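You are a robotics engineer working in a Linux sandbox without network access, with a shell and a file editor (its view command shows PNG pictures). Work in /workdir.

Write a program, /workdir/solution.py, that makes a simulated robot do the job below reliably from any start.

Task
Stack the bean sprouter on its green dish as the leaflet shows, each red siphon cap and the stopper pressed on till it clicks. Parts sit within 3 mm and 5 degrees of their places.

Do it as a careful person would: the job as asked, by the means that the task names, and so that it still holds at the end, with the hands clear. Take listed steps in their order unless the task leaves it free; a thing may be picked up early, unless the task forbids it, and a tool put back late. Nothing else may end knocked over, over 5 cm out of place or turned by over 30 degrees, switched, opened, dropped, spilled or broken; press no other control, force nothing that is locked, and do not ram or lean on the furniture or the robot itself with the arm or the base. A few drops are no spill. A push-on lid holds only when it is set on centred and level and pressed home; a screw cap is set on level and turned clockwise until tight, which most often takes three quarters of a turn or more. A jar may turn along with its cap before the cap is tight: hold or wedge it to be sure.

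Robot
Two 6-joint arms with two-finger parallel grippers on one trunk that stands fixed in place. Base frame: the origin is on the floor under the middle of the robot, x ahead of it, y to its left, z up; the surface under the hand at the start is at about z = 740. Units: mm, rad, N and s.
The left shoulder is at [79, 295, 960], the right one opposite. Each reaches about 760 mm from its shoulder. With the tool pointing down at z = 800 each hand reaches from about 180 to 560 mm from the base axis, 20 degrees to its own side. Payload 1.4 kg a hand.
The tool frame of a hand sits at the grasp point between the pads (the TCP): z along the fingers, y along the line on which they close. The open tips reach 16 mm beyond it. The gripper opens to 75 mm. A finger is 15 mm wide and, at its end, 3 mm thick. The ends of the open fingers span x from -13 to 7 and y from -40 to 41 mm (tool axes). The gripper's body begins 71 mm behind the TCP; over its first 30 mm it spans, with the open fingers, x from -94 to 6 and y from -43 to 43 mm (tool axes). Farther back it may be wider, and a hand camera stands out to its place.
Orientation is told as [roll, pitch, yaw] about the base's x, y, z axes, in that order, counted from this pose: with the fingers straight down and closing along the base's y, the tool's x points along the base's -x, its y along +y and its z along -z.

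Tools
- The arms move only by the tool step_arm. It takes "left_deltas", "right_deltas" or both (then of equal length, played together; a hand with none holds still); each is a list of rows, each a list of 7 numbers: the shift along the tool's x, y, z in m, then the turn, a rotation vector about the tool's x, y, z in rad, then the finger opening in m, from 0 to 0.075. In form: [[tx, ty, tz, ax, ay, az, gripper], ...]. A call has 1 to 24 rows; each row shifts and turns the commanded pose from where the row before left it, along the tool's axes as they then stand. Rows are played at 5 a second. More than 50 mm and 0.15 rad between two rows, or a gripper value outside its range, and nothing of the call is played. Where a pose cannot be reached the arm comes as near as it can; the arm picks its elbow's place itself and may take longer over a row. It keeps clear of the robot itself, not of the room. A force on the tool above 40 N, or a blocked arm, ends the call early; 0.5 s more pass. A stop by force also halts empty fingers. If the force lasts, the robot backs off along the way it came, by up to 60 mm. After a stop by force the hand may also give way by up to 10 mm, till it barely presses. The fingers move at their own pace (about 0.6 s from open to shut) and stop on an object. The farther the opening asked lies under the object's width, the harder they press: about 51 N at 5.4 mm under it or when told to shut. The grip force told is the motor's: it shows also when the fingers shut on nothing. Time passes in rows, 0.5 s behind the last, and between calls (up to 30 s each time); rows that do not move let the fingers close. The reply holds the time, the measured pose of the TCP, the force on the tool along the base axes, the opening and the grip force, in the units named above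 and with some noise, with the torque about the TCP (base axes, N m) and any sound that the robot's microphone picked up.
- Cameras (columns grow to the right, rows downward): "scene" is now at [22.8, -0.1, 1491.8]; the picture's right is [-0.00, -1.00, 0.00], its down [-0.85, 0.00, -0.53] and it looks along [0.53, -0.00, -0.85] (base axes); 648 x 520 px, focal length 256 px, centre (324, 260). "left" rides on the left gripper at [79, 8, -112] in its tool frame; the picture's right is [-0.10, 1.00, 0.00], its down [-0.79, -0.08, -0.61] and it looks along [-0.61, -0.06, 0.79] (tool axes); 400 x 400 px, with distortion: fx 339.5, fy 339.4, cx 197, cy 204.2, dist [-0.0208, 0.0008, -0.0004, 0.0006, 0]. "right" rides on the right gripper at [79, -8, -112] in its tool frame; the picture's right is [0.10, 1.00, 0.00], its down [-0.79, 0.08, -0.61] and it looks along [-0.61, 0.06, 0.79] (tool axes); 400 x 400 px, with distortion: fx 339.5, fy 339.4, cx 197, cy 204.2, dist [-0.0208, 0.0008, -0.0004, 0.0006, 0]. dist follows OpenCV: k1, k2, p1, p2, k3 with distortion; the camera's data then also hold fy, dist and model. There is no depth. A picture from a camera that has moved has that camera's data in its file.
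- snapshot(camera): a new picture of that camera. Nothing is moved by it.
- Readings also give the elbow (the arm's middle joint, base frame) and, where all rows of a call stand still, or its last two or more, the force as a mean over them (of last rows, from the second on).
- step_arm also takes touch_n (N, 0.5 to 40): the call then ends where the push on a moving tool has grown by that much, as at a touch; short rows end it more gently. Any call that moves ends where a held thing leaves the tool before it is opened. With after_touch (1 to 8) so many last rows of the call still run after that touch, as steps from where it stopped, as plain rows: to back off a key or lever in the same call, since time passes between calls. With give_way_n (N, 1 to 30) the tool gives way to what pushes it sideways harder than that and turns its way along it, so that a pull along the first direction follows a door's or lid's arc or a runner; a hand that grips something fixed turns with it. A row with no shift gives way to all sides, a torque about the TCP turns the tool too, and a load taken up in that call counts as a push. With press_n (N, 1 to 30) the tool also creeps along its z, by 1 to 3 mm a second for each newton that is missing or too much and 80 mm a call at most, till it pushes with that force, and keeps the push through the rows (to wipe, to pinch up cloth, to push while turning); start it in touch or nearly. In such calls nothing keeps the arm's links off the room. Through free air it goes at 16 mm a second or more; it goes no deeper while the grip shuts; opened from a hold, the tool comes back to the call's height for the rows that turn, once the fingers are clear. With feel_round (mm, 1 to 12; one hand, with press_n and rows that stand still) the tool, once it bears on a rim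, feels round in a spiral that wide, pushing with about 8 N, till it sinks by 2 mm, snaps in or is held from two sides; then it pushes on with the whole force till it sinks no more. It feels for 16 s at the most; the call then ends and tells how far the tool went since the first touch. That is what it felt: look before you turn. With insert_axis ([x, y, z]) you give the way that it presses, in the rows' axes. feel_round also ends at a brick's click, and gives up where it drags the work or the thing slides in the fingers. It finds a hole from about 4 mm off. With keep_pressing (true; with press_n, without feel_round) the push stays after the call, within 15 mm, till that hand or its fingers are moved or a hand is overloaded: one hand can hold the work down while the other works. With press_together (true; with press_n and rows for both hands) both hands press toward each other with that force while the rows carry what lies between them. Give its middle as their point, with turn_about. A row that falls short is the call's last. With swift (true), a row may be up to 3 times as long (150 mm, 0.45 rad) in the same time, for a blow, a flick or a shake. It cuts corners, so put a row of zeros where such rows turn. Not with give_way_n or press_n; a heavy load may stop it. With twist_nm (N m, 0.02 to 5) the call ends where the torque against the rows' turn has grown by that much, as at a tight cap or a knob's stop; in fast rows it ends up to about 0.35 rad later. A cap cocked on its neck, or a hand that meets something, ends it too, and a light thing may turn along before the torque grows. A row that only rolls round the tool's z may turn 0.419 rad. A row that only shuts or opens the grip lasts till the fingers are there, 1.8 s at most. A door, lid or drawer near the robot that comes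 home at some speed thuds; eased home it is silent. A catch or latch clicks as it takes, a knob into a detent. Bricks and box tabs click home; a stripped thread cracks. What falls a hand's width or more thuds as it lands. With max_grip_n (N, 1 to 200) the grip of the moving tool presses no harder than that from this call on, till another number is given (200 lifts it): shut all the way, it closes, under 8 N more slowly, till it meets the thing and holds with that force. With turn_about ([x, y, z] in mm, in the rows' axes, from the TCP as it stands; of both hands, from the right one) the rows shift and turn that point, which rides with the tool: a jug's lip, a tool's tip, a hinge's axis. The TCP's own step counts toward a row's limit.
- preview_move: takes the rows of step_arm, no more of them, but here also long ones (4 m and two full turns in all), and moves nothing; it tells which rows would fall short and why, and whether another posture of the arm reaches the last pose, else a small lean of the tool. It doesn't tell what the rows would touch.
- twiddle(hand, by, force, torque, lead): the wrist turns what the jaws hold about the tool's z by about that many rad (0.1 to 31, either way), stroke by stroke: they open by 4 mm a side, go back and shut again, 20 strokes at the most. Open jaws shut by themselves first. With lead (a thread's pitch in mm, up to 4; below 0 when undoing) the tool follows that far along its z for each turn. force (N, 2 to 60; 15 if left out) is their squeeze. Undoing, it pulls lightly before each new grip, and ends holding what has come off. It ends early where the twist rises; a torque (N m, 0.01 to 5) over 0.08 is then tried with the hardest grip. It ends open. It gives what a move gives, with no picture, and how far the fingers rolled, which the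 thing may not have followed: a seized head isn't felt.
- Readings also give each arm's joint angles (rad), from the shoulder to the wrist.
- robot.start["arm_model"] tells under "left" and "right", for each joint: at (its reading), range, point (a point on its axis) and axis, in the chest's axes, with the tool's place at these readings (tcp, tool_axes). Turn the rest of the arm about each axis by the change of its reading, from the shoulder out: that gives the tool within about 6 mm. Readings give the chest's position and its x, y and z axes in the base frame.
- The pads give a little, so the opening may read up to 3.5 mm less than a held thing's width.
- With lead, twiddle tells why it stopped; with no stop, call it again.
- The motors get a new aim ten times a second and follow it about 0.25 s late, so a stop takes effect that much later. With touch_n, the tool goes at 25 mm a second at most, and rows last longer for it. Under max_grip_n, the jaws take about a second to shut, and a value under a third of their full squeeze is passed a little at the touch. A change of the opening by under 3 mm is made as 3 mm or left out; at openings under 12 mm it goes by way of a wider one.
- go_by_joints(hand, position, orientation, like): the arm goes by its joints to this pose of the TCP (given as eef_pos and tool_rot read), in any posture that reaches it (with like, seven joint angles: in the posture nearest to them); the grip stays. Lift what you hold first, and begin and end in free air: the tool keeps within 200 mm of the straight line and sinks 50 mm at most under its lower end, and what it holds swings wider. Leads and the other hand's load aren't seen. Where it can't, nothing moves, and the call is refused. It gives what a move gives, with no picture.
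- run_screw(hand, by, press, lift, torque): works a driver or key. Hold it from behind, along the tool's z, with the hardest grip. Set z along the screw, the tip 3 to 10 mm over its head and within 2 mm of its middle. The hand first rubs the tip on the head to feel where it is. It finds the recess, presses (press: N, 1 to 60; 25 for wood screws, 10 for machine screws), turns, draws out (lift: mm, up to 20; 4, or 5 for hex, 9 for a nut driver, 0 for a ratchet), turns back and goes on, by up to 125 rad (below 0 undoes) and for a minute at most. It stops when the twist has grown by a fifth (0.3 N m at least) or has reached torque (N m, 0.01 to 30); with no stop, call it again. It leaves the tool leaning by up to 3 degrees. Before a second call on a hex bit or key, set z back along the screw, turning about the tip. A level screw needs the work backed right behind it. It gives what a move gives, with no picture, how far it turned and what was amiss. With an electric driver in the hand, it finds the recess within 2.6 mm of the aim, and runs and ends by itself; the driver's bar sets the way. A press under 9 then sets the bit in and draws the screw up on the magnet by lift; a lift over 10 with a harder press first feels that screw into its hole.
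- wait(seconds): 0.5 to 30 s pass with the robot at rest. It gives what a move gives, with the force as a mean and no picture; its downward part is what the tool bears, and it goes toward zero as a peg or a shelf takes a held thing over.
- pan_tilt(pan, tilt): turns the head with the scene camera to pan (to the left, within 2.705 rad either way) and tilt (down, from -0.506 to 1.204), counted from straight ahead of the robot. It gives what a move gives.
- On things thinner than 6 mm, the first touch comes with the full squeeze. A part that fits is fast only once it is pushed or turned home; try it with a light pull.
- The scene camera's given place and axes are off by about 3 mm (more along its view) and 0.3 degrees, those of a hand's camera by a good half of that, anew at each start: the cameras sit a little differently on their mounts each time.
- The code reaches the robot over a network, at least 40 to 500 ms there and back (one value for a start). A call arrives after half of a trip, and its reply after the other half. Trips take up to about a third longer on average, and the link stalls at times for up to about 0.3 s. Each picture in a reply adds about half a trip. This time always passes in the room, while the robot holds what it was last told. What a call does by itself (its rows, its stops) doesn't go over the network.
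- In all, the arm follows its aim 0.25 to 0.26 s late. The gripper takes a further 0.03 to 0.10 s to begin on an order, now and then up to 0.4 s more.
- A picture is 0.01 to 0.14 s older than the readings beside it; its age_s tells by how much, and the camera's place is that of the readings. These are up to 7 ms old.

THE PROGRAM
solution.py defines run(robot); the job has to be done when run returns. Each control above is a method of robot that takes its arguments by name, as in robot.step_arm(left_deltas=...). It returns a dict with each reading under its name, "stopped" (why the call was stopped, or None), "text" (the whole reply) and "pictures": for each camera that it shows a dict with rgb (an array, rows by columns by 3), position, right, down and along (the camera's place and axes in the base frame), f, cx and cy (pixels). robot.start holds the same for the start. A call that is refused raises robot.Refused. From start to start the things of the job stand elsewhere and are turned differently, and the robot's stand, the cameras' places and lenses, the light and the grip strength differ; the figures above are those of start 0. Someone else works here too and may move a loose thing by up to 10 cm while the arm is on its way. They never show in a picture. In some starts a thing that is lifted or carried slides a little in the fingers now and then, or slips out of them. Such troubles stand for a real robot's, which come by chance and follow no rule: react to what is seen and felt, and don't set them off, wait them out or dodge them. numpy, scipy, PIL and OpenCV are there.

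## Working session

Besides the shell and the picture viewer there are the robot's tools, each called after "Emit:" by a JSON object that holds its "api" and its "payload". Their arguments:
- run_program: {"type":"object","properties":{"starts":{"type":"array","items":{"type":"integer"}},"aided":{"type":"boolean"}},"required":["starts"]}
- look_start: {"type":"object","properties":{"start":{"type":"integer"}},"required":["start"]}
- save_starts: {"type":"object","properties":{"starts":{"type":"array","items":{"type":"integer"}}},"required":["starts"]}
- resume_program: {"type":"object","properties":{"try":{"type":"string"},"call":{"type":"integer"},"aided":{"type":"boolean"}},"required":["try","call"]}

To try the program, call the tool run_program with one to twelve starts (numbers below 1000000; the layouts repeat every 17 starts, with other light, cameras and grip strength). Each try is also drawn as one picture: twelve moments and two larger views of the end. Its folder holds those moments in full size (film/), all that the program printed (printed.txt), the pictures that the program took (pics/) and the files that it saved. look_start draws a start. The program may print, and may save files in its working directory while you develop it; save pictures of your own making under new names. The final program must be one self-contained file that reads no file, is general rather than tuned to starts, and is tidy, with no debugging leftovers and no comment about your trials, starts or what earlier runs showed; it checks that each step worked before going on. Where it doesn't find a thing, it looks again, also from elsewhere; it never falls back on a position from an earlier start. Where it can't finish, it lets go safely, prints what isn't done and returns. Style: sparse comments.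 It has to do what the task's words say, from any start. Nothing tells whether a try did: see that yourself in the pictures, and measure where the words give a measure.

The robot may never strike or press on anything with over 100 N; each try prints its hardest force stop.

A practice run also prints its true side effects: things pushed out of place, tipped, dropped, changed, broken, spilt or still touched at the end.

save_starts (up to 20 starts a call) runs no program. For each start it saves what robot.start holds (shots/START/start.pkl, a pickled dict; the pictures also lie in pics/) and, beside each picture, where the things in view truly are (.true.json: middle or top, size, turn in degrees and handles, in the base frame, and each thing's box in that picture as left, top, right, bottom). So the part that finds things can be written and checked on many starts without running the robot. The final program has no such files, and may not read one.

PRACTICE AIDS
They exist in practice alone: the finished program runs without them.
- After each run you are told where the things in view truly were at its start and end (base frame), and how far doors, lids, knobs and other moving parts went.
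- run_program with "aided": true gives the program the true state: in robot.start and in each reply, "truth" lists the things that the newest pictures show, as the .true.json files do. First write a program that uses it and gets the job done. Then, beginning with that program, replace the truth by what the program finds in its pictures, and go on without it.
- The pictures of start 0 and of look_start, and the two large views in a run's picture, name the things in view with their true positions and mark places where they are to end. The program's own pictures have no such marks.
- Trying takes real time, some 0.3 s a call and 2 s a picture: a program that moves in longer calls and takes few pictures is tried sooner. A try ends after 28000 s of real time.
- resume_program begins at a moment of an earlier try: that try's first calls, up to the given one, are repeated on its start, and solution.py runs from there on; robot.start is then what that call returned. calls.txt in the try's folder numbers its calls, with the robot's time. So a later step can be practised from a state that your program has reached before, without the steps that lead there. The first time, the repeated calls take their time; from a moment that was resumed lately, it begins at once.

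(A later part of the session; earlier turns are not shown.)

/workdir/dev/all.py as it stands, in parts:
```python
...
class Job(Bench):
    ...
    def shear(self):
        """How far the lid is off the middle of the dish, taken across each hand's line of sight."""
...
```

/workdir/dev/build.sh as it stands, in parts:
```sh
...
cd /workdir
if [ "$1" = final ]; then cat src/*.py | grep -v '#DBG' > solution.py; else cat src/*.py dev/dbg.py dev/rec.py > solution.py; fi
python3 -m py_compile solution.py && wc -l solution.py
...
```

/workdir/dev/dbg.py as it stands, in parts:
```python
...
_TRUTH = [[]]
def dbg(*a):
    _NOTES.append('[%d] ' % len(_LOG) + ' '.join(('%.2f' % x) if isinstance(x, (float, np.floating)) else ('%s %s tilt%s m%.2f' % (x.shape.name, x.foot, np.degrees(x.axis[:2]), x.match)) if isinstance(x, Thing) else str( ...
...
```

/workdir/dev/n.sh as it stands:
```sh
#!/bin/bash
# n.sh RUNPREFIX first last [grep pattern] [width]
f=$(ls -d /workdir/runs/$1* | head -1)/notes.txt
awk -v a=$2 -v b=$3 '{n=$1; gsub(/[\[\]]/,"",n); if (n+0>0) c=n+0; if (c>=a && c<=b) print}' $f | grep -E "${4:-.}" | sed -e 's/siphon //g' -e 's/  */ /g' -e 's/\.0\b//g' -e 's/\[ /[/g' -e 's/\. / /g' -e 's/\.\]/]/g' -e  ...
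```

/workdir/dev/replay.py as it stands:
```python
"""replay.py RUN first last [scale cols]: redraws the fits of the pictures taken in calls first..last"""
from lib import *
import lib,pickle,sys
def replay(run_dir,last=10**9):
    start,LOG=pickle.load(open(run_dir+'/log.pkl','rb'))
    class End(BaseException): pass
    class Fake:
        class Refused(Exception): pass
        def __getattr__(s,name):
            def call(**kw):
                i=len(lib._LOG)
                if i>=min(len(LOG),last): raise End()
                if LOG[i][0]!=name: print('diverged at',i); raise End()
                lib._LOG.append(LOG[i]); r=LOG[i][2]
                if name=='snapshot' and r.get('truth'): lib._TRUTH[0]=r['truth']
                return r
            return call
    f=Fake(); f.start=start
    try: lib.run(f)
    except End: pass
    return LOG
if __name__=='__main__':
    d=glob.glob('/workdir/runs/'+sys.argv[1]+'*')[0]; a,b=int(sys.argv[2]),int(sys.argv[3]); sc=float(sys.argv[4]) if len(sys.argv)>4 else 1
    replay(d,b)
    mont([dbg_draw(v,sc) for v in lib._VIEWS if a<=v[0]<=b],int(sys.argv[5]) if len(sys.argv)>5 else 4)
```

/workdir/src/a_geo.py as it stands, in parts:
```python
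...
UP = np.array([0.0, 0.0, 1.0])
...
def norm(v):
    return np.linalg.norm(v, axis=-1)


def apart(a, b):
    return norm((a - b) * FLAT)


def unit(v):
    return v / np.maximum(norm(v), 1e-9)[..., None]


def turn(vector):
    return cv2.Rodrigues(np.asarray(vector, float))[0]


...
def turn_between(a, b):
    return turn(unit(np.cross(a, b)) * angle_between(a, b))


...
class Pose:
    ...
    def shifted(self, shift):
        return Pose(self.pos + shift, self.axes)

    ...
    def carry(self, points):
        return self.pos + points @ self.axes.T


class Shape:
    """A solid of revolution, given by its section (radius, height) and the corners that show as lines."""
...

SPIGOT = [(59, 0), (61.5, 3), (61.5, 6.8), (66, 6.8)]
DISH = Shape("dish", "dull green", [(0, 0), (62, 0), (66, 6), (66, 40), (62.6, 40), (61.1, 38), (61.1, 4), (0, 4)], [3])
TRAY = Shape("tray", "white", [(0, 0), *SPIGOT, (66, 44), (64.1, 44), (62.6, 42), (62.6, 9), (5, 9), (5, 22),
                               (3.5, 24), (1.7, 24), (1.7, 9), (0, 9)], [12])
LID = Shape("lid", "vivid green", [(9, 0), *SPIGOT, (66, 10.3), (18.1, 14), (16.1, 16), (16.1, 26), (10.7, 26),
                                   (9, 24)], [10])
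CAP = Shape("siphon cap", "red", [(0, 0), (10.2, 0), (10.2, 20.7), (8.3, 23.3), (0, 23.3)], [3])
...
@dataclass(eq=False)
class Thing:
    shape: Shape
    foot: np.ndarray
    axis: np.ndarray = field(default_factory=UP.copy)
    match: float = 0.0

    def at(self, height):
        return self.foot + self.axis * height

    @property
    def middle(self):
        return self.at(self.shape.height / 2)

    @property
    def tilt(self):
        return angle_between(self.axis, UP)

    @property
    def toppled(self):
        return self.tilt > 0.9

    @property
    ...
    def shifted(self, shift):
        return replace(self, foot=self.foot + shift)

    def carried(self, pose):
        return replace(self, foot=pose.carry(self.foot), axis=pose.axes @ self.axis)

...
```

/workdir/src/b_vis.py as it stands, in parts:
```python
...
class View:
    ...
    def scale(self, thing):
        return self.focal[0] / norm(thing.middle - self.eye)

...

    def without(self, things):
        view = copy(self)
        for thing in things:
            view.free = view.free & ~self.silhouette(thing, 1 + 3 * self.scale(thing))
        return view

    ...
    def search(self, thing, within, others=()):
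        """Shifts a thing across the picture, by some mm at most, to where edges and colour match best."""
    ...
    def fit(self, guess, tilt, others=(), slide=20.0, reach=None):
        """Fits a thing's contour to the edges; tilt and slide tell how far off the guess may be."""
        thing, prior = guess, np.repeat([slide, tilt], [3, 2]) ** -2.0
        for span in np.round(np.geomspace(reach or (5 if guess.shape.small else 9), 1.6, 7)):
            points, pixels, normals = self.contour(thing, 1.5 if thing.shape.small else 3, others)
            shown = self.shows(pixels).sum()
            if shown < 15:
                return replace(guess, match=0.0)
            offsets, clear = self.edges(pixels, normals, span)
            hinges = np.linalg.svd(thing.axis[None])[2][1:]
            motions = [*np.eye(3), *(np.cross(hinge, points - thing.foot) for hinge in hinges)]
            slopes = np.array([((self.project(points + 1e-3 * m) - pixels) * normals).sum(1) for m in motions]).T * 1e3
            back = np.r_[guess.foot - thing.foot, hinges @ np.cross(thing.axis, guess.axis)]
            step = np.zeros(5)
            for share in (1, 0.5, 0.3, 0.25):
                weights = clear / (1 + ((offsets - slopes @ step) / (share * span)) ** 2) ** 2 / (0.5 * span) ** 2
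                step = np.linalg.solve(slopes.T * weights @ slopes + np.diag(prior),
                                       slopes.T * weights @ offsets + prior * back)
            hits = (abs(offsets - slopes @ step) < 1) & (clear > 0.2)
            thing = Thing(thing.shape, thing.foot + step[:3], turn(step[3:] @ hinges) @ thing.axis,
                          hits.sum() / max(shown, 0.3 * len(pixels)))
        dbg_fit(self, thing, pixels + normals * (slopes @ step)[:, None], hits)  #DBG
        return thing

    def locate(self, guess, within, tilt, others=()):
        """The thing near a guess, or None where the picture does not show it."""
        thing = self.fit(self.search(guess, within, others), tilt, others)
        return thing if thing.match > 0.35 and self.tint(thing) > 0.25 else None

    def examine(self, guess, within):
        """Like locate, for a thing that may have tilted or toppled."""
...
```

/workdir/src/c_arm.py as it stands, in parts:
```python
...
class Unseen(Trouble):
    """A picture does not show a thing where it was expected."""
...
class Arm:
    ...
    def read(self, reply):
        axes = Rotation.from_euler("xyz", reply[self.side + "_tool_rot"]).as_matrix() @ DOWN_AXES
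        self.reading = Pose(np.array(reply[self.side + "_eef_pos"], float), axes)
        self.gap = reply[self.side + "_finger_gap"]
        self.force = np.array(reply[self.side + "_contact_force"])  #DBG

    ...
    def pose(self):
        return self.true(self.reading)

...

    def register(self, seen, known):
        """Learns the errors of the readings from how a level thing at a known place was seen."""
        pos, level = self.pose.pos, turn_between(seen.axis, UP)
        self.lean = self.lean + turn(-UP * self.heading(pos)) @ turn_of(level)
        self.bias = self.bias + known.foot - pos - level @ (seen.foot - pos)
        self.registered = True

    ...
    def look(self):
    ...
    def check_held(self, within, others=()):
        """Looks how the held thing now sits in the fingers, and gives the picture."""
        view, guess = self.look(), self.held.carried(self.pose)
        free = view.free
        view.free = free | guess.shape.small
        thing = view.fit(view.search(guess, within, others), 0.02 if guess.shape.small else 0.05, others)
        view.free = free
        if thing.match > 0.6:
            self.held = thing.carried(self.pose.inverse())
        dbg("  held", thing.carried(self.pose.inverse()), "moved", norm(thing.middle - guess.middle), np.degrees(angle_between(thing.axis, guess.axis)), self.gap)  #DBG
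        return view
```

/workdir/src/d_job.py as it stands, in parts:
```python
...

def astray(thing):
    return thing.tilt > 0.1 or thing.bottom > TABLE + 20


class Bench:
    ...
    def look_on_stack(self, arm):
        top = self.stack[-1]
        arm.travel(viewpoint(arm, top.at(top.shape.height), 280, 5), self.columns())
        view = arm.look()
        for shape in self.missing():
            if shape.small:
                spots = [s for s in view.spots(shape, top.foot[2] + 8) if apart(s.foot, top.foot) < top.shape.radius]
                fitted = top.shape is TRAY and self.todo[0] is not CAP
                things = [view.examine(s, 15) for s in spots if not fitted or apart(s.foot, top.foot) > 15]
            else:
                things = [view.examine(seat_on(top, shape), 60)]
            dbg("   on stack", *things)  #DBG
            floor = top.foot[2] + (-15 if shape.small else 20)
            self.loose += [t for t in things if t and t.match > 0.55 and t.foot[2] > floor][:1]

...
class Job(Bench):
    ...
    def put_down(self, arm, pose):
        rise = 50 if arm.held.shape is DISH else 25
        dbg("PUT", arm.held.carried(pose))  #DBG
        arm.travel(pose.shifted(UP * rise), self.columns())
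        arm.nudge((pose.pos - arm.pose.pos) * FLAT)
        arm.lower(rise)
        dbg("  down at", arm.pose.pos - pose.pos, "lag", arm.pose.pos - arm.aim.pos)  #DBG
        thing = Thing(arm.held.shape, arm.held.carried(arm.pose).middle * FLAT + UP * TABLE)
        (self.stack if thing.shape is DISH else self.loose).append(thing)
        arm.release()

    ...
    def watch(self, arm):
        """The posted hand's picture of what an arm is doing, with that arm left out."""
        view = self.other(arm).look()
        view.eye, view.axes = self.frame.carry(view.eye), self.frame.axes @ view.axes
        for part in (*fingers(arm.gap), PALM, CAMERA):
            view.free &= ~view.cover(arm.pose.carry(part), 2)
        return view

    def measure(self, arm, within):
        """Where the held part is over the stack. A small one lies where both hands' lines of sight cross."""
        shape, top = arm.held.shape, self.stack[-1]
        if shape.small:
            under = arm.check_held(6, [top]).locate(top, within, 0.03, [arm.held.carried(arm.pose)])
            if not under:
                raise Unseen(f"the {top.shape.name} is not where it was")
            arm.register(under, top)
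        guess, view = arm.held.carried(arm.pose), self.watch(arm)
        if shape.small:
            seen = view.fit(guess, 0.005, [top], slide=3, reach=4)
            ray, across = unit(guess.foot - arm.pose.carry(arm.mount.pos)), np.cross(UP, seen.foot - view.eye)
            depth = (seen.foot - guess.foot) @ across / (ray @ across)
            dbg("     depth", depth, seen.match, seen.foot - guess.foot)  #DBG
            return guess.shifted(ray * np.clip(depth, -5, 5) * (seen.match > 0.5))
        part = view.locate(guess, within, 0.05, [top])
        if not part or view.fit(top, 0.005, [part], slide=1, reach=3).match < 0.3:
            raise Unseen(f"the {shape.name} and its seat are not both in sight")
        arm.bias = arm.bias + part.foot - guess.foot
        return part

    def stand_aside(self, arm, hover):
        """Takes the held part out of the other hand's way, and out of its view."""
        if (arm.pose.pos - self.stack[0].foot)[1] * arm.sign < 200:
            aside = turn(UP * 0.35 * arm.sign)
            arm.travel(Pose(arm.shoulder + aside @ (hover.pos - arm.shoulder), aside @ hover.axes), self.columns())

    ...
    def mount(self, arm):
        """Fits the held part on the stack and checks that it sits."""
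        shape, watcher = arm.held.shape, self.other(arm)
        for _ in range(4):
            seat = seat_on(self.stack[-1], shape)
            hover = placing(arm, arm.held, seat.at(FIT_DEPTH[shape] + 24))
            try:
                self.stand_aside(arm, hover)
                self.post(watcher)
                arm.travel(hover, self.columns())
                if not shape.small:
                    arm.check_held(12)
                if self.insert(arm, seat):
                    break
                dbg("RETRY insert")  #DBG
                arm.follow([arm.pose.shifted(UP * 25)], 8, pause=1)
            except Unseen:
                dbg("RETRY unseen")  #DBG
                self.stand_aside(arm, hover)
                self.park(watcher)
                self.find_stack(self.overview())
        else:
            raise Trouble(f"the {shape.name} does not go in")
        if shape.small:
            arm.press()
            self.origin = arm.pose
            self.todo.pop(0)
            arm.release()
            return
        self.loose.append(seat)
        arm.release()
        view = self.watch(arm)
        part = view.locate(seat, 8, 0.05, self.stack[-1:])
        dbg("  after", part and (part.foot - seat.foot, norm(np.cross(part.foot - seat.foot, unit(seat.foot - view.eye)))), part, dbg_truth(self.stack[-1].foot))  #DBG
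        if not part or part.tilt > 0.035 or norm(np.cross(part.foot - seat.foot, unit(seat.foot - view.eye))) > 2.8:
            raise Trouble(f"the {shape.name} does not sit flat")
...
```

View /workdir/m0.png

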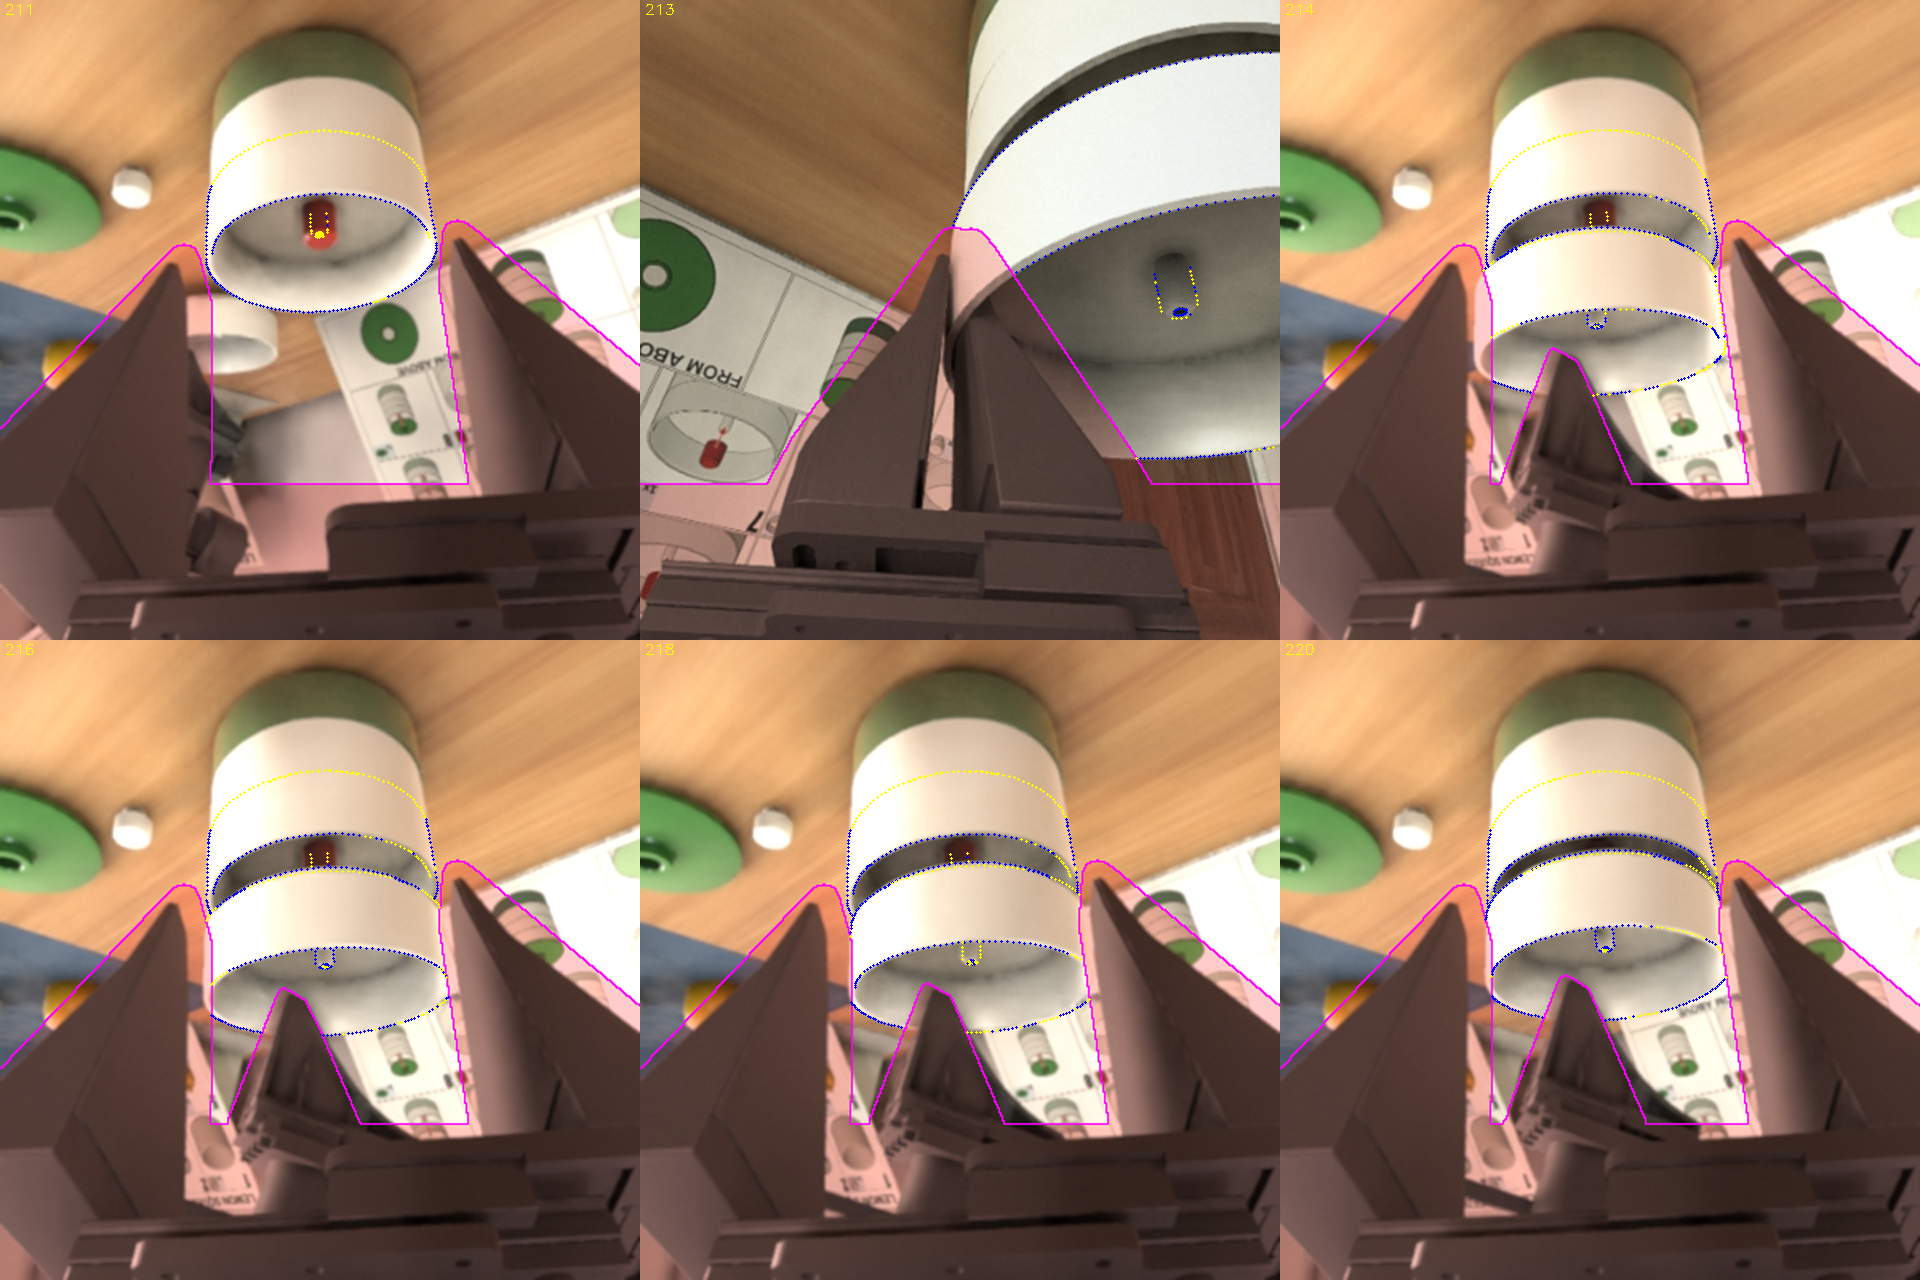

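```bash
cd /workdir && cp -r src dev/src_v2 && python3 - <<'E'
import re
def sub(f,a,b):
    s=open(f).read(); assert s.count(a)==1,(f,a,s.count(a)); open(f,'w').write(s.replace(a,b))
A,B,C,D=['src/'+x for x in('a_geo.py','b_vis.py','c_arm.py','d_job.py')]
sub(A,'''TRAY = Shape("tray", "white", [(0, 0), *SPIGOT, (66, 44), (64.1, 44), (62.6, 42), (62.6, 9), (5, 9), (5, 22),
                               (3.5, 24), (1.7, 24), (1.7, 9), (0, 9)], [12])
''','''TRAY = Shape("tray", "white", [*BOWL, (5, 9), (5, 22), (3.5, 24), (1.7, 24), (1.7, 9), (0, 9)], [12])
CAPPED_TRAY = Shape("tray", "white", [*BOWL, (10.2, 9), (10.2, 27.7), (8.3, 30.3), (0, 30.3)])
''')
sub(A,'''SPIGOT = [(59, 0), (61.5, 3), (61.5, 6.8), (66, 6.8)]
''','''SPIGOT = [(59, 0), (61.5, 3), (61.5, 6.8), (66, 6.8)]
BOWL = [(0, 0), *SPIGOT, (66, 44), (64.1, 44), (62.6, 42), (62.6, 9)]
''')
sub(A,'''    match: float = 0.0
''','''    match: float = 0.0
    doubt: np.ndarray = field(default_factory=UP.copy)
''')
sub(A,'''class Thing:
    shape: Shape
''','''class Thing:
    """A part in its place. A sighting also tells the share of edges that match and the way it is least sure of."""
    shape: Shape
''')
sub(B,'''            thing = Thing(thing.shape, thing.foot + step[:3], turn(step[3:] @ hinges) @ thing.axis,
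                          hits.sum() / max(shown, 0.3 * len(pixels)))
''','''            doubt = np.linalg.eigh(slopes[hits, :3].T @ slopes[hits, :3])[1][:, 0]
            thing = Thing(thing.shape, thing.foot + step[:3], turn(step[3:] @ hinges) @ thing.axis,
                          hits.sum() / max(shown, 0.3 * len(pixels)), doubt)
''')
sub(C,'''        """Learns the errors of the readings from how a level thing at a known place was seen."""
        pos, level = self.pose.pos, turn_between(seen.axis, UP)''','''        """Learns the errors of the readings from how a thing at a known place was seen."""
        pos, level = self.pose.pos, turn_between(seen.axis, known.axis)''')
s=open(D).read()
a=s.index('    def measure(self'); b=s.index('    def stand_aside')
s=s[:a]+'''    def measure(self, arm, within):
        """Where the held part is over the stack, which is where both hands' lines of sight cross."""
        shape, top = arm.held.shape, self.stack[-1]
        if shape.small:
            under = arm.check_held(6, [top]).locate(top, within, 0.03, [arm.load])
            if not under:
                raise Unseen(f"the {top.shape.name} is not where it was")
            arm.register(under, top)
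            near = replace(arm.load, doubt=unit(arm.load.foot - arm.pose.carry(arm.mount.pos)))
            far = self.watch(arm).fit(near, 0.005, [top], slide=3, reach=4)
            dbg("     views", near.foot - top.foot, far.foot - top.foot, far.match, "|", dbg_rel(top, shape))  #DBG
            return crossing(near, far)
        view = self.watch(arm)
        far = view.locate(arm.load, within, 0.05, [top])
        if not far or view.fit(top, 0.005, [far], slide=1, reach=3).match < 0.3:
            raise Unseen(f"the {shape.name} and its seat are not both in sight")
        arm.register(arm.load, far)
        view = arm.check_held(6).without([arm.load], 0.5)
        under = view.fit(view.search(top, 7), 0.003, slide=2, reach=5)
        near = replace(under, foot=arm.load.foot + top.foot - under.foot)
        dbg("     views", near.foot - top.foot, far.foot - top.foot, near.match, near.doubt, "|", dbg_rel(top, shape))  #DBG
        return crossing(far, near)

'''+s[b:]
s=s.replace('''def astray(thing):''','''def crossing(first, second):
    """A sighting, corrected by a second one from another side if that is a good one."""
    weights = [np.eye(3) - 0.98 * np.outer(thing.doubt, thing.doubt) for thing in (first, second)]
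    shift = np.linalg.solve(sum(weights), weights[1] @ (second.foot - first.foot))
    return first.shifted(shift) if second.match > 0.4 and norm(shift) < 10 else first


def astray(thing):''')
s=s.replace('''                if not shape.small:
                    arm.check_held(12)
''','''                arm.check_held(12)
''')
s=s.replace('''            self.origin = arm.pose
            self.todo.pop(0)
''','''            if self.todo.pop(0) is CAP:
                self.stack[-1].shape = CAPPED_TRAY
''')
s=s.replace('''                fitted = top.shape is TRAY and self.todo[0] is not CAP
                things = [view.examine(s, 15) for s in spots if not fitted or apart(s.foot, top.foot) > 15]
''','''                spots = [s for s in spots if top.shape is not CAPPED_TRAY or apart(s.foot, top.foot) > 15]
                things = [view.examine(s, 15) for s in spots]
''')
s=s.replace('arm.held.carried(arm.pose)','arm.load')
open(D,'w').write(s)
sub(C,'''    def register(self''','''    @property
    def load(self):
        return self.held.carried(self.pose)

    def register(self''')
sub(C,'self.look(), self.held.carried(self.pose)','self.look(), self.load')
sub(B,'''    def without(self, things):''','''    def without(self, things, margin=3.0):''')
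sub(B,'1 + 3 * self.scale(thing)','1 + margin * self.scale(thing)')
open('dev/dbg.py','a').write('''def dbg_rel(top, shape):
    ts = [t for t in _TRUTH[0] if np.hypot(t['centre'][0] - top.foot[0], t['centre'][1] - top.foot[1]) < 30]
    a = [t for t in ts if t['name'].endswith(top.shape.name) and abs(t['foot_top_z'][0] - top.foot[2]) < 5]
    b = sorted([t for t in ts if t['name'].endswith(shape.name) and t['foot_top_z'][0] > top.foot[2] + 5], key=lambda t: t['foot_top_z'][0])
    return np.array(b[-1]['centre']) - a[0]['centre'] + UP * (top.shape.height - shape.height) / 2 if a and b else None
''')
E
dev/build.sh
```

```text
1350 solution.py
```

Emit:
{"api": "run_program", "payload": {"starts": [52,56], "aided": true}}

```text
start 52: the program ran to its end; ended at 704 s after 430 calls; force stops 0; side effects: none; picture: runs/019_start52/film.png
truly, at the start (base frame, mm): sprouter dish middle [540.0, -38.0, 760.0], turned 81.0 degrees; sprouting tray middle [310.0, 171.0, 762.0], turned -78.0 degrees; sprouting tray middle [530.0, 203.0, 762.0], turned 81.0 degrees; sprouting tray middle [579.0, -238.0, 762.0], turned 16.0 degrees; sprouter lid middle [342.0, -198.0, 753.0], turned -84.0 degrees; siphon cap middle [339.0, -89.0, 751.0], turned -102.0 degrees; siphon cap middle [332.0, 57.0, 751.0], turned 108.0 degrees; siphon cap middle [355.0, -308.0, 751.0], turned -38.0 degrees; sprouter stopper middle [386.0, -53.0, 752.0], turned -134.0 degrees; squeezer strainer middle [340.0, -450.0, 754.0], turned -90.0 degrees; squeezer cover middle [530.0, -460.0, 777.0], turned -90.0 degrees; squeezer jug middle [430.0, -570.0, 774.0], turned -90.0 degrees
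truly, at the end (base frame, mm): sprouter dish middle [447.0, 22.0, 760.0], turned 101.0 degrees; sprouting tray middle [446.0, 21.0, 795.0], turned -75.0 degrees; sprouting tray middle [445.0, 21.0, 832.0], turned 66.0 degrees; sprouting tray middle [445.0, 21.0, 869.0], turned 38.0 degrees; sprouter lid middle [446.0, 22.0, 897.0], turned -65.0 degrees; sprouter stopper middle [446.0, 22.0, 912.0], turned -156.0 degrees; lemon cone middle [310.0, -560.0, 765.0], turned -90.0 degrees; squeezer strainer middle [340.0, -450.0, 754.0], turned -90.0 degrees; lime cone middle [310.0, -650.0, 757.0], turned -90.0 degrees; squeezer jug middle [430.0, -570.0, 774.0], turned -90.0 degrees; squeezer cover middle [530.0, -460.0, 777.0], turned -90.0 degrees
[248] RETRY insert

start 56: the program ran to its end; ended at 601 s after 338 calls; force stops 0; side effects: none; picture: runs/019_start56/film.png
truly, at the start (base frame, mm): sprouter dish middle [511.0, 131.0, 760.0], turned -90.0 degrees; sprouting tray middle [394.0, 380.0, 762.0], turned -3.0 degrees; sprouting tray middle [584.0, 299.0, 762.0], turned -106.0 degrees; sprouting tray middle [646.0, -103.0, 762.0], turned 106.0 degrees; sprouter lid middle [375.0, -60.0, 753.0], turned -112.0 degrees; siphon cap middle [379.0, 279.0, 751.0], turned -31.0 degrees; siphon cap middle [509.0, -21.0, 751.0], turned -133.0 degrees; siphon cap middle [526.0, -106.0, 751.0], turned -88.0 degrees; sprouter stopper middle [381.0, 193.0, 752.0], turned 178.0 degrees; squeezer strainer middle [390.0, -300.0, 754.0], turned -90.0 degrees; lemon cone middle [360.0, -410.0, 765.0], turned -90.0 degrees; squeezer cover middle [580.0, -310.0, 777.0], turned -90.0 degrees; squeezer jug middle [480.0, -420.0, 774.0], turned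 -90.0 degrees
truly, at the end (base frame, mm): sprouter dish middle [444.0, 101.0, 760.0], turned -87.0 degrees; sprouting tray middle [443.0, 100.0, 795.0], turned -33.0 degrees; sprouting tray middle [442.0, 99.0, 832.0], turned -132.0 degrees; sprouting tray middle [442.0, 99.0, 869.0], turned 150.0 degrees; sprouter lid middle [442.0, 99.0, 897.0], turned -91.0 degrees; sprouter stopper middle [442.0, 99.0, 912.0], turned -162.0 degrees; lime cone middle [360.0, -500.0, 757.0], turned -90.0 degrees; lemon cone middle [360.0, -410.0, 765.0], turned -90.0 degrees; squeezer jug middle [480.0, -420.0, 774.0], turned -90.0 degrees; squeezer strainer middle [390.0, -300.0, 754.0], turned -90.0 degrees; squeezer cover middle [580.0, -310.0, 777.0], turned -90.0 degrees
```

```bash
cd /workdir && for s in 52 56; do dev/n.sh 019_start$s 0 900 'views|lowered|SHEAR|sees|press' 120; done
```

```text
[50] sees left dish [444.9 19.5 739] tilt[0.9 0.4] m0.90 [0 0 0] [0 0 0]
[55] sees right dish [449 32 744.5] tilt[-1 -2.7] m0.90 [0 0 0] [0 0 0]
[69] sees right dish [448.4 24 739.6] tilt[-0.1 -0] m0.87 [-1.4 2.4 0] [0.6 -4.2 -2.2]
[73] views [-3.4 3.7 66.1] [-4.7 5.4 66] 0.84 [0.3 -0.3 -0.9] | [-4 5 65]
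[76] views [-0 2.2 53.6] [0.4 5.4 53.7] 0.96 [-0.3 0.3 0.9] | [-1 4 54]
[79] views [-1 -0.1 48.3] [-0.9 3.2 49.1] 0.95 [-0.4 0.3 0.9] | [-2 2 49]
[82] views [1 -1.4 45.8] [1.6 1.7 46] 0.92 [-0.4 0.3 0.9] | [0 0 46]
[84] lowered [-0.4 -0.9 0.5] lag [2.1 0.4 7.2]
[106] sees left tray [449.1 27.9 770.6] tilt[1.8 -0.5] m0.92 [0.6 0.6 0] [1.9 7.5 2]
[110] views [-1.8 -4 51] [-1.6 -3.5 50.5] 0.92 | [-2 -3 50.4]
[113] views [-1.2 -2.4 38] [-1.3 -1.8 38.1] 1.00 | [-1 -2 38.4]
[116] views [-0.7 -1.3 36.9] [-0.8 -0.6 36.8] 0.97 | [-1 -1 36.4]
[119] views [-0.7 0.5 32.5] [-0.7 1 32.4] 1.00 | [-1 1 32.4]
[120] lowered [-0.3 2.3 1.1] lag [1.8 0.1 8.2]
[121] press 20 [-4.8 -3.8 0.1] [-0.1 -2.1 1.4] True
[145] sees right tray [447.3 23.7 773.4] tilt[0.4 0.3] m0.99 [-1.4 2.4 0] [-0.9 -4.8 -1.4]
[149] views [-3.1 1 62.3] [-4.3 -0.9 62.2] 0.93 [0.3 -0.3 -0.9] | [-2 1 61]
[152] views [-0.5 0.8 61.7] [-1 -0.5 61.4] 0.80 [0.4 -0.3 -0.9] | [0 1 61]
[155] views [1.2 -0.7 57.8] [1.2 -1.3 57.7] 0.76 [0.4 -0.3 -0.9] | [1 -1 57]
[158] views [-0.3 0.4 53] [-1 -1.2 52.2] 0.83 [-0.4 0.3 0.9] | [0 0 52]
[160] lowered [-2.2 0.3 -0.6] lag [1 0.4 7.4]
[183] sees left tray [448.6 23.3 809.7] tilt[0.4 0.1] m0.68 [0.6 -0.8 0] [0.1 5.3 0.7]
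[187] views [5.7 -4.5 52.1] [6.2 -4.1 51.6] 0.92 | [6 -5 52.4]
[190] views [1.3 -0.6 39.5] [1.1 0.1 39.5] 0.91 | [1 -1 39.4]
[193] views [-0.8 1.4 34.7] [-0.9 1.9 34.7] 1.00 | [-1 1 35.4]
[196] views [-1.6 0.9 30.4] [-1.6 1.3 30.6] 0.97 | [-1 0 30.4]
[199] views [-1.4 1 29.9] [-1.5 1.5 30.2] 1.00 | [-1 1 30.4]
[202] views [-0.8 1.3 29.7] [-0.7 1.6 29.8] 1.00 | [-1 1 30.4]
[205] views [-0.7 -0.3 27.5] [-0.6 0 27.8] 1.00 | [-1 -1 28.4]
[206] lowered [-0.6 1.2 1.3] lag [2.8 1.9 7.1]
[207] press 20 [-1 -0.9 1.9] [0.4 -0.5 -1.2] True
[231] sees left tray [448.6 22.3 809.7] tilt[0.5 0.3] m0.69 [0.6 -0.8 0] [0.1 5.3 0.7]
[235] views [0.9 -7.3 64.5] [-4.5 -3.9 63.4] 0.39 [-0.4 -0.3 0.9] | [0 -7 61]
[238] views [5.5 -2.9 61.5] [-1.1 1.2 61.2] 0.36 [0.4 0.3 -0.8] | [4 -3 59]
[241] views [4.7 -3 57.3] [-1.2 2.7 56.9] 0.40 [-0.4 -0.3 0.8] | [4 -2 53]
[244] views [4.3 -3.2 53.7] [-0.8 1.4 52.5] 0.40 [-0.4 -0.4 0.8] | [4 -3 50]
[247] views [4.6 -3.2 51.8] [-0.5 0.7 50.1] 0.39 [-0.4 -0.4 0.8] | [4 -2 48]
[248] lowered [-1.4 1.1 8.5] lag [1.4 0.2 13.8]
[252] sees left tray [448.8 22.4 809.5] tilt[0.6 0.3] m0.70 [0.6 -0.8 0] [0.1 5.3 0.7]
[256] views [5.8 -8.8 67] [3 -8.9 66.4] 0.30 [-0.3 -0.4 0.9] | [7 -10 65]
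[259] views [3.3 -3 56.1] [-2.3 2.4 55.8] 0.43 [-0.4 -0.3 0.8] | [3 -2 52]
[262] views [0.5 -2 54.8] [-4.7 1.5 53.1] 0.45 [-0.4 -0.3 0.8] | [0 -1 51]
[265] views [-0.8 -1.9 53.2] [-6 1.5 51.6] 0.44 [-0.4 -0.3 0.8] | [-1 -1 49]
[268] views [-1.4 -0.9 52.9] [-6.6 2.7 51.2] 0.48 [-0.4 -0.3 0.8] | [-2 0 49]
[272] lowered [0.1 1.8 -0.4] lag [5.3 0.2 7.9]
[296] sees right tray [442.5 28.7 847] tilt[0.7 -0.7] m0.67 [-0.6 2.1 -0] [-3.7 -2.6 -2.2]
[300] views [2.7 -0.5 53.3] [3.6 -1.3 53.3] 0.98 | [4 -1 53.4]
[303] views [0.4 0.9 36.3] [1.6 -0.2 36.4] 0.95 | [2 0 36.4]
[306] views [-0.7 0.9 32.4] [0.3 0.1 32.5] 0.97 | [0 0 32.4]
[308] lowered [-1.8 1.8 -0] lag [4.7 -3.3 8.5]
[309] press 20 [0.9 -1.5 1.2] [0.3 0.3 -0.7] True
[330] sees left tray [450.5 25.8 846.6] tilt[-0.2 -0.7] m0.66 [1.4 -0.7 0] [2.1 5.4 0.8]
[334] views [6.1 -7.3 67.7] [7.7 -9.4 65.3] 0.33 [0 -0.1 1] | [6 -8 66]
[337] views [0.6 -0.5 51.3] [0.9 -3.8 51.3] 0.33 [-0.1 -0.3 1] | [1 -3 52]
[340] views [-0.2 -1.1 53.3] [1.3 -2.9 51.1] 0.41 [-0.1 -0.1 1] | [0 -2 52]
[343] views [1 -0 53.7] [2.8 -2 51.2] 0.37 [-0.1 -0.1 1] | [1 -1 52]
[346] views [-1.5 5.1 48.6] [-0.1 0.6 48.2] 0.30 [0.2 0.2 -1] | [-2 2 49]
[349] lowered [0.4 1.1 -0.6] lag [4.5 -0.7 7]
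[373] sees right lid [453 20.7 878.5] tilt[-0.7 1.3] m0.93 [-3 2.7 -0] [4.2 -8 -5.5]
[377] views [1.8 -1.5 53.4] [1.9 -1.6 53.6] 0.89 | [2 -2 52.9]
[380] views [-0.9 0.2 37.8] [-0.5 -0.5 37.4] 0.94 | [0 -1 36.9]
[383] views [-1.1 0.3 34.9] [-0.5 -0.6 34.5] 0.91 | [0 -1 34.9]
[386] lowered [-1.7 0.2 0.1] lag [1.4 -1.8 8.1]
[387] press 20 [-6.9 5.7 -0.8] [-0.2 -0.3 -0.2] False
[388] press 25 [0 -0.2 0.9] [-0.2 0 -0.5] True
[393] sees left lid [453.9 24.8 882.8] tilt[0.3 0.6] m0.76 [0.9 -0.7 0] [3.6 4.2 1.1]
[396] sees right lid [453.2 19.8 878.5] tilt[-0.8 1.3] m0.74 [-3 2.7 -0] [4.2 -8 -5.5]
[397] SHEAR [-3.1 -0.1] dish 447 22 740 t0 ; stopper 443 22 900 t0
[399] sees right lid [453.4 19.9 878.3] tilt[-0.8 1.2] m0.74 [-3 2.7 -0] [4.2 -8 -5.5]
[422] sees left lid [456.2 25 882.3] tilt[-0.1 0] m0.76 [1.3 -0.5 0] [3.3 4.5 1.2]
[425] sees right lid [456 18.9 878.5] tilt[-1 1.2] m0.74 [-3 2.7 -0] [4.2 -8 -5.5]
[426] SHEAR [-0.4 0.3] dish 447 22 740 t0 ; stopper 446 22 900 t0
[27] sees left dish [446.3 91.7 744.9] tilt[-1.5 1.9] m0.92 [0 0 0] [0 0 0]
[32] sees right dish [448.9 106.2 745] tilt[-1.1 -2.3] m0.55 [0 0 0] [0 0 0]
[46] sees right dish [442.2 101.2 738.3] tilt[-0.2 1.4] m0.90 [-0.8 2.4 0] [-1.6 4 -3.3]
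[50] views [-1.7 1.1 65.4] [-0.4 3.8 64.3] 0.90 [0.5 -0.2 -0.9] | [-1 2 64]
[53] views [-1.2 0.1 55.7] [0.1 3 54.7] 0.90 [-0.4 0.2 0.9] | [-1 1 55]
[56] views [0.5 -0.8 50.7] [1.8 2.2 49.6] 0.95 [-0.4 0.2 0.9] | [0 0 50]
[59] views [1.6 -1.3 47.4] [2.9 2 46.5] 0.95 [-0.4 0.2 0.9] | [1 -1 47]
[62] views [1 -1.1 46.1] [2.3 1.7 44.5] 0.90 [-0.4 0.2 0.9] | [1 -1 45]
[64] lowered [-0.6 -1.1 0.9] lag [3 -0.3 8.5]
[86] sees right tray [444.2 102.1 770.3] tilt[-0 1.8] m0.96 [-0.8 2.4 0] [-1.6 4 -3.3]
[90] views [0.1 -1.1 51.9] [0.7 -1.4 51.8] 0.98 | [1 -2 51.4]
[93] views [-1.8 -0.1 37.1] [-1.4 -0.2 37.3] 1.00 | [-1 -1 37.4]
[96] views [-0.2 -0.9 37] [0.4 -1.2 37] 0.98 | [0 -1 37.4]
[99] views [0.1 -1.1 34.4] [0.6 -1.4 34.5] 0.97 | [1 -2 34.4]
[102] views [-1.1 -0.2 30.1] [-1 -0.4 30.4] 0.97 | [-1 -1 30.4]
[103] lowered [-3 0.4 0.4] lag [2.4 -2.4 7.9]
[104] press 20 [-5.9 3.3 0.7] [0.1 0.6 -0.8] True
[124] sees right tray [442.4 102.4 770.5] tilt[0.1 2] m1.00 [-0.8 2.4 0] [-1.6 4 -3.3]
[128] views [0.4 2.1 66.1] [-0 0.3 66.5] 0.77 [0.4 -0.2 -0.9] | [1 2 65]
[131] views [0.3 1.3 58.5] [-0.2 -0 59] 0.88 [-0.4 0.2 0.9] | [1 1 58]
[134] views [1.1 0.9 56.5] [0.9 0.1 56.9] 0.86 [-0.4 0.2 0.9] | [1 1 56]
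[137] views [0.6 0.1 53.5] [0.1 -1.4 54] 0.86 [-0.4 0.2 0.9] | [1 0 53]
[139] lowered [-1.3 -0.1 -0.4] lag [2.5 0.9 7.6]
[163] sees left tray [447.7 101.7 814.5] tilt[-1.2 1.2] m0.72 [1.1 1.3 0] [0.6 10.7 0.1]
[167] views [7.1 0.3 50.6] [7.2 0.5 50.9] 0.94 | [7 1 50.4]
[170] views [1.2 -1.6 32.7] [1.4 -1.2 33] 0.97 | [2 -1 32.4]
[173] views [-0.1 -1.7 28.2] [0.3 -1.3 28.6] 0.80 | [0 -1 28.4]
[176] views [-1.2 -0.6 28.3] [-0.7 -0.2 28.7] 0.80 | [-1 0 28.4]
[177] lowered [-0.5 0.4 4.4] lag [2.7 1.8 7.7]
[178] press 20 [5.9 6.5 1.1] [1 -0.9 -4] True
[198] sees left tray [447.4 101.1 815.5] tilt[-0.6 0.3] m0.73 [1.1 1.3 0] [0.6 10.7 0.1]
[202] views [-1.6 -6.1 63.1] [-4.2 -3.1 64.2] 0.50 [-0.5 -0.5 0.7] | [1 -4 62]
[205] views [-1.8 -4 54.8] [-4.1 -1.1 55.9] 0.52 [0.5 0.5 -0.7] | [0 -2 54]
[208] views [-0.4 -1.4 55.3] [-2.5 1.3 56.2] 0.57 [-0.6 -0.5 0.6] | [1 0 54]
[211] views [-1 0.2 51.2] [-0.3 0.6 52.5] 0.52 [0.6 0.5 -0.6] | [0 1 52]
[213] lowered [-1.6 0.9 -0.1] lag [3.4 -0.8 7.6]
[234] sees left tray [447.4 100.5 851.4] tilt[-1.1 1.3] m0.68 [1.1 1.3 0] [0.6 10.7 0.1]
[238] views [-1.9 -2.3 46.8] [-2 -2 47.3] 0.97 | [-1 -1 46.4]
[241] views [-0 -0.3 37.2] [0.2 0.2 37.6] 1.00 | [1 1 37.4]
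[244] views [-0.3 -0.5 33.4] [0 -0.1 33.9] 0.97 | [0 0 33.4]
[245] lowered [0 0.3 1.4] lag [2.2 1.3 7.4]
[246] press 20 [-4.3 -4.6 -1.1] [-0.3 0 -1.4] True
[269] sees right tray [447.5 106.5 843.7] tilt[0.2 0.1] m0.69 [0.5 1.3 -0] [4.1 4.8 -6.8]
[273] views [0.5 1.1 66.9] [0.9 2.2 65.8] 0.34 [-0 0 1] | [1 2 65]
[276] views [-2.2 -1 55.8] [-1.9 -0.4 55.2] 0.24 [-0 -0 1] | [-1 0 55]
[279] views [-0.6 -1 54.3] [-0 -0.2 54.6] 0.33 [-0 0 1] | [0 0 54]
[282] views [-0.9 -0.9 51.2] [-0.1 0.3 51.1] 0.29 [-0 -0 1] | [0 0 51]
[285] lowered [-0.6 2 -0] lag [1.3 -1.8 8.5]
[307] sees right lid [447.6 107.7 880.5] tilt[0.1 -0.3] m0.91 [0.5 1.3 -0] [4.1 4.8 -6.8]
[311] views [0.6 -1.2 50.8] [0.4 -0.9 51.2] 0.96 | [1 -1 50.9]
[314] views [-0.1 -1.4 40.3] [-0.6 -1.2 40.8] 0.97 | [0 -1 40.9]
[317] views [0.9 -1.7 37.6] [0.6 -1.3 38] 0.97 | [1 -2 37.9]
[320] views [-0.8 -0.7 32.9] [-1.1 -0.4 33.1] 0.94 | [-1 -1 32.9]
[323] views [-0.1 -0.9 32.1] [-0.2 -0.5 32.2] 0.95 | [0 -1 31.9]
[324] lowered [0.4 -0.6 0.2] lag [5.2 -3.5 10.9]
[325] press 20 [-2.8 0.7 0.3] [-0.4 -0.8 0.3] False
[326] press 25 [-5 2.1 -0.1] [-0.7 -0.6 -0.9] True
[331] sees left lid [448.7 103.8 881.2] tilt[-0 0] m0.82 [1 2.4 -0] [1.8 11 -4.5]
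[334] sees right lid [449.1 107.4 880.3] tilt[-0.3 -0.1] m0.75 [0.5 1.3 -0] [4.1 4.8 -6.8]
[335] SHEAR [-0.6 -0.7] dish 444 101 740 t0 ; stopper 442 99 900 t0
```

```bash
cd /workdir && cat dev/lib.py | head -30; cat > dev/t17.py <<'E'
from lib import *
import lib,pickle,sys
lib._KEEP=False
data=[]
for d in sorted(glob.glob('/workdir/runs/01[2-9]*')+glob.glob('/workdir/runs/02*')):
    try: start,LOG=pickle.load(open(d+'/log.pkl','rb'))
    except Exception as e: continue
    last={}
    for i,(n,kw,r) in enumerate(LOG):
        if n!='snapshot' or kw['camera']=='scene' or not r.get('truth'): continue
        T=r['truth']; lid=[t for t in T if t['name'].endswith('lid') and t['foot_top_z'][0] in(883,884,885)]
        if not lid: continue
        c=np.array(lid[0]['centre'],float)
        st=sorted([t for t in T if np.hypot(*(np.array(t['centre'])-c)[:2])<10 and t['name'].split()[-1] in('dish','tray','lid')],key=lambda t:t['centre'][2])
        p=r['pictures'][kw['camera']]
        if len(st)<5 or norm(np.array(p['position'])-c)<260: continue
        key=(kw['camera'],tuple(np.round(np.array(p['position'])/0.5)))
        if key in last: continue
        last[key]=1
        data.append((d[-11:],i,kw['camera'],p,np.array([t['centre'] for t in st],float)))
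pickle.dump(data,open('/workdir/dev/shear.pkl','wb')); print(len(data))
E
cd dev && python3 t17.py; cd ..; python3 dev/replay.py 019_start52 330 346 1.2 4 | tail -3
```

```text
import glob
exec(compile(''.join(open(f).read() for f in sorted(glob.glob('/workdir/src/*.py')))+open('/workdir/dev/dbg.py').read(),'/workdir/dev/all.py','exec'))
open('/workdir/dev/all.py','w').write(''.join(open(f).read() for f in sorted(glob.glob('/workdir/src/*.py')))+open('/workdir/dev/dbg.py').read())
_KEEP=True
SH={'sprouter dish':DISH,'sprouting tray':TRAY,'sprouter lid':LID,'siphon cap':CAP,'sprouter stopper':STOPPER}
79
```

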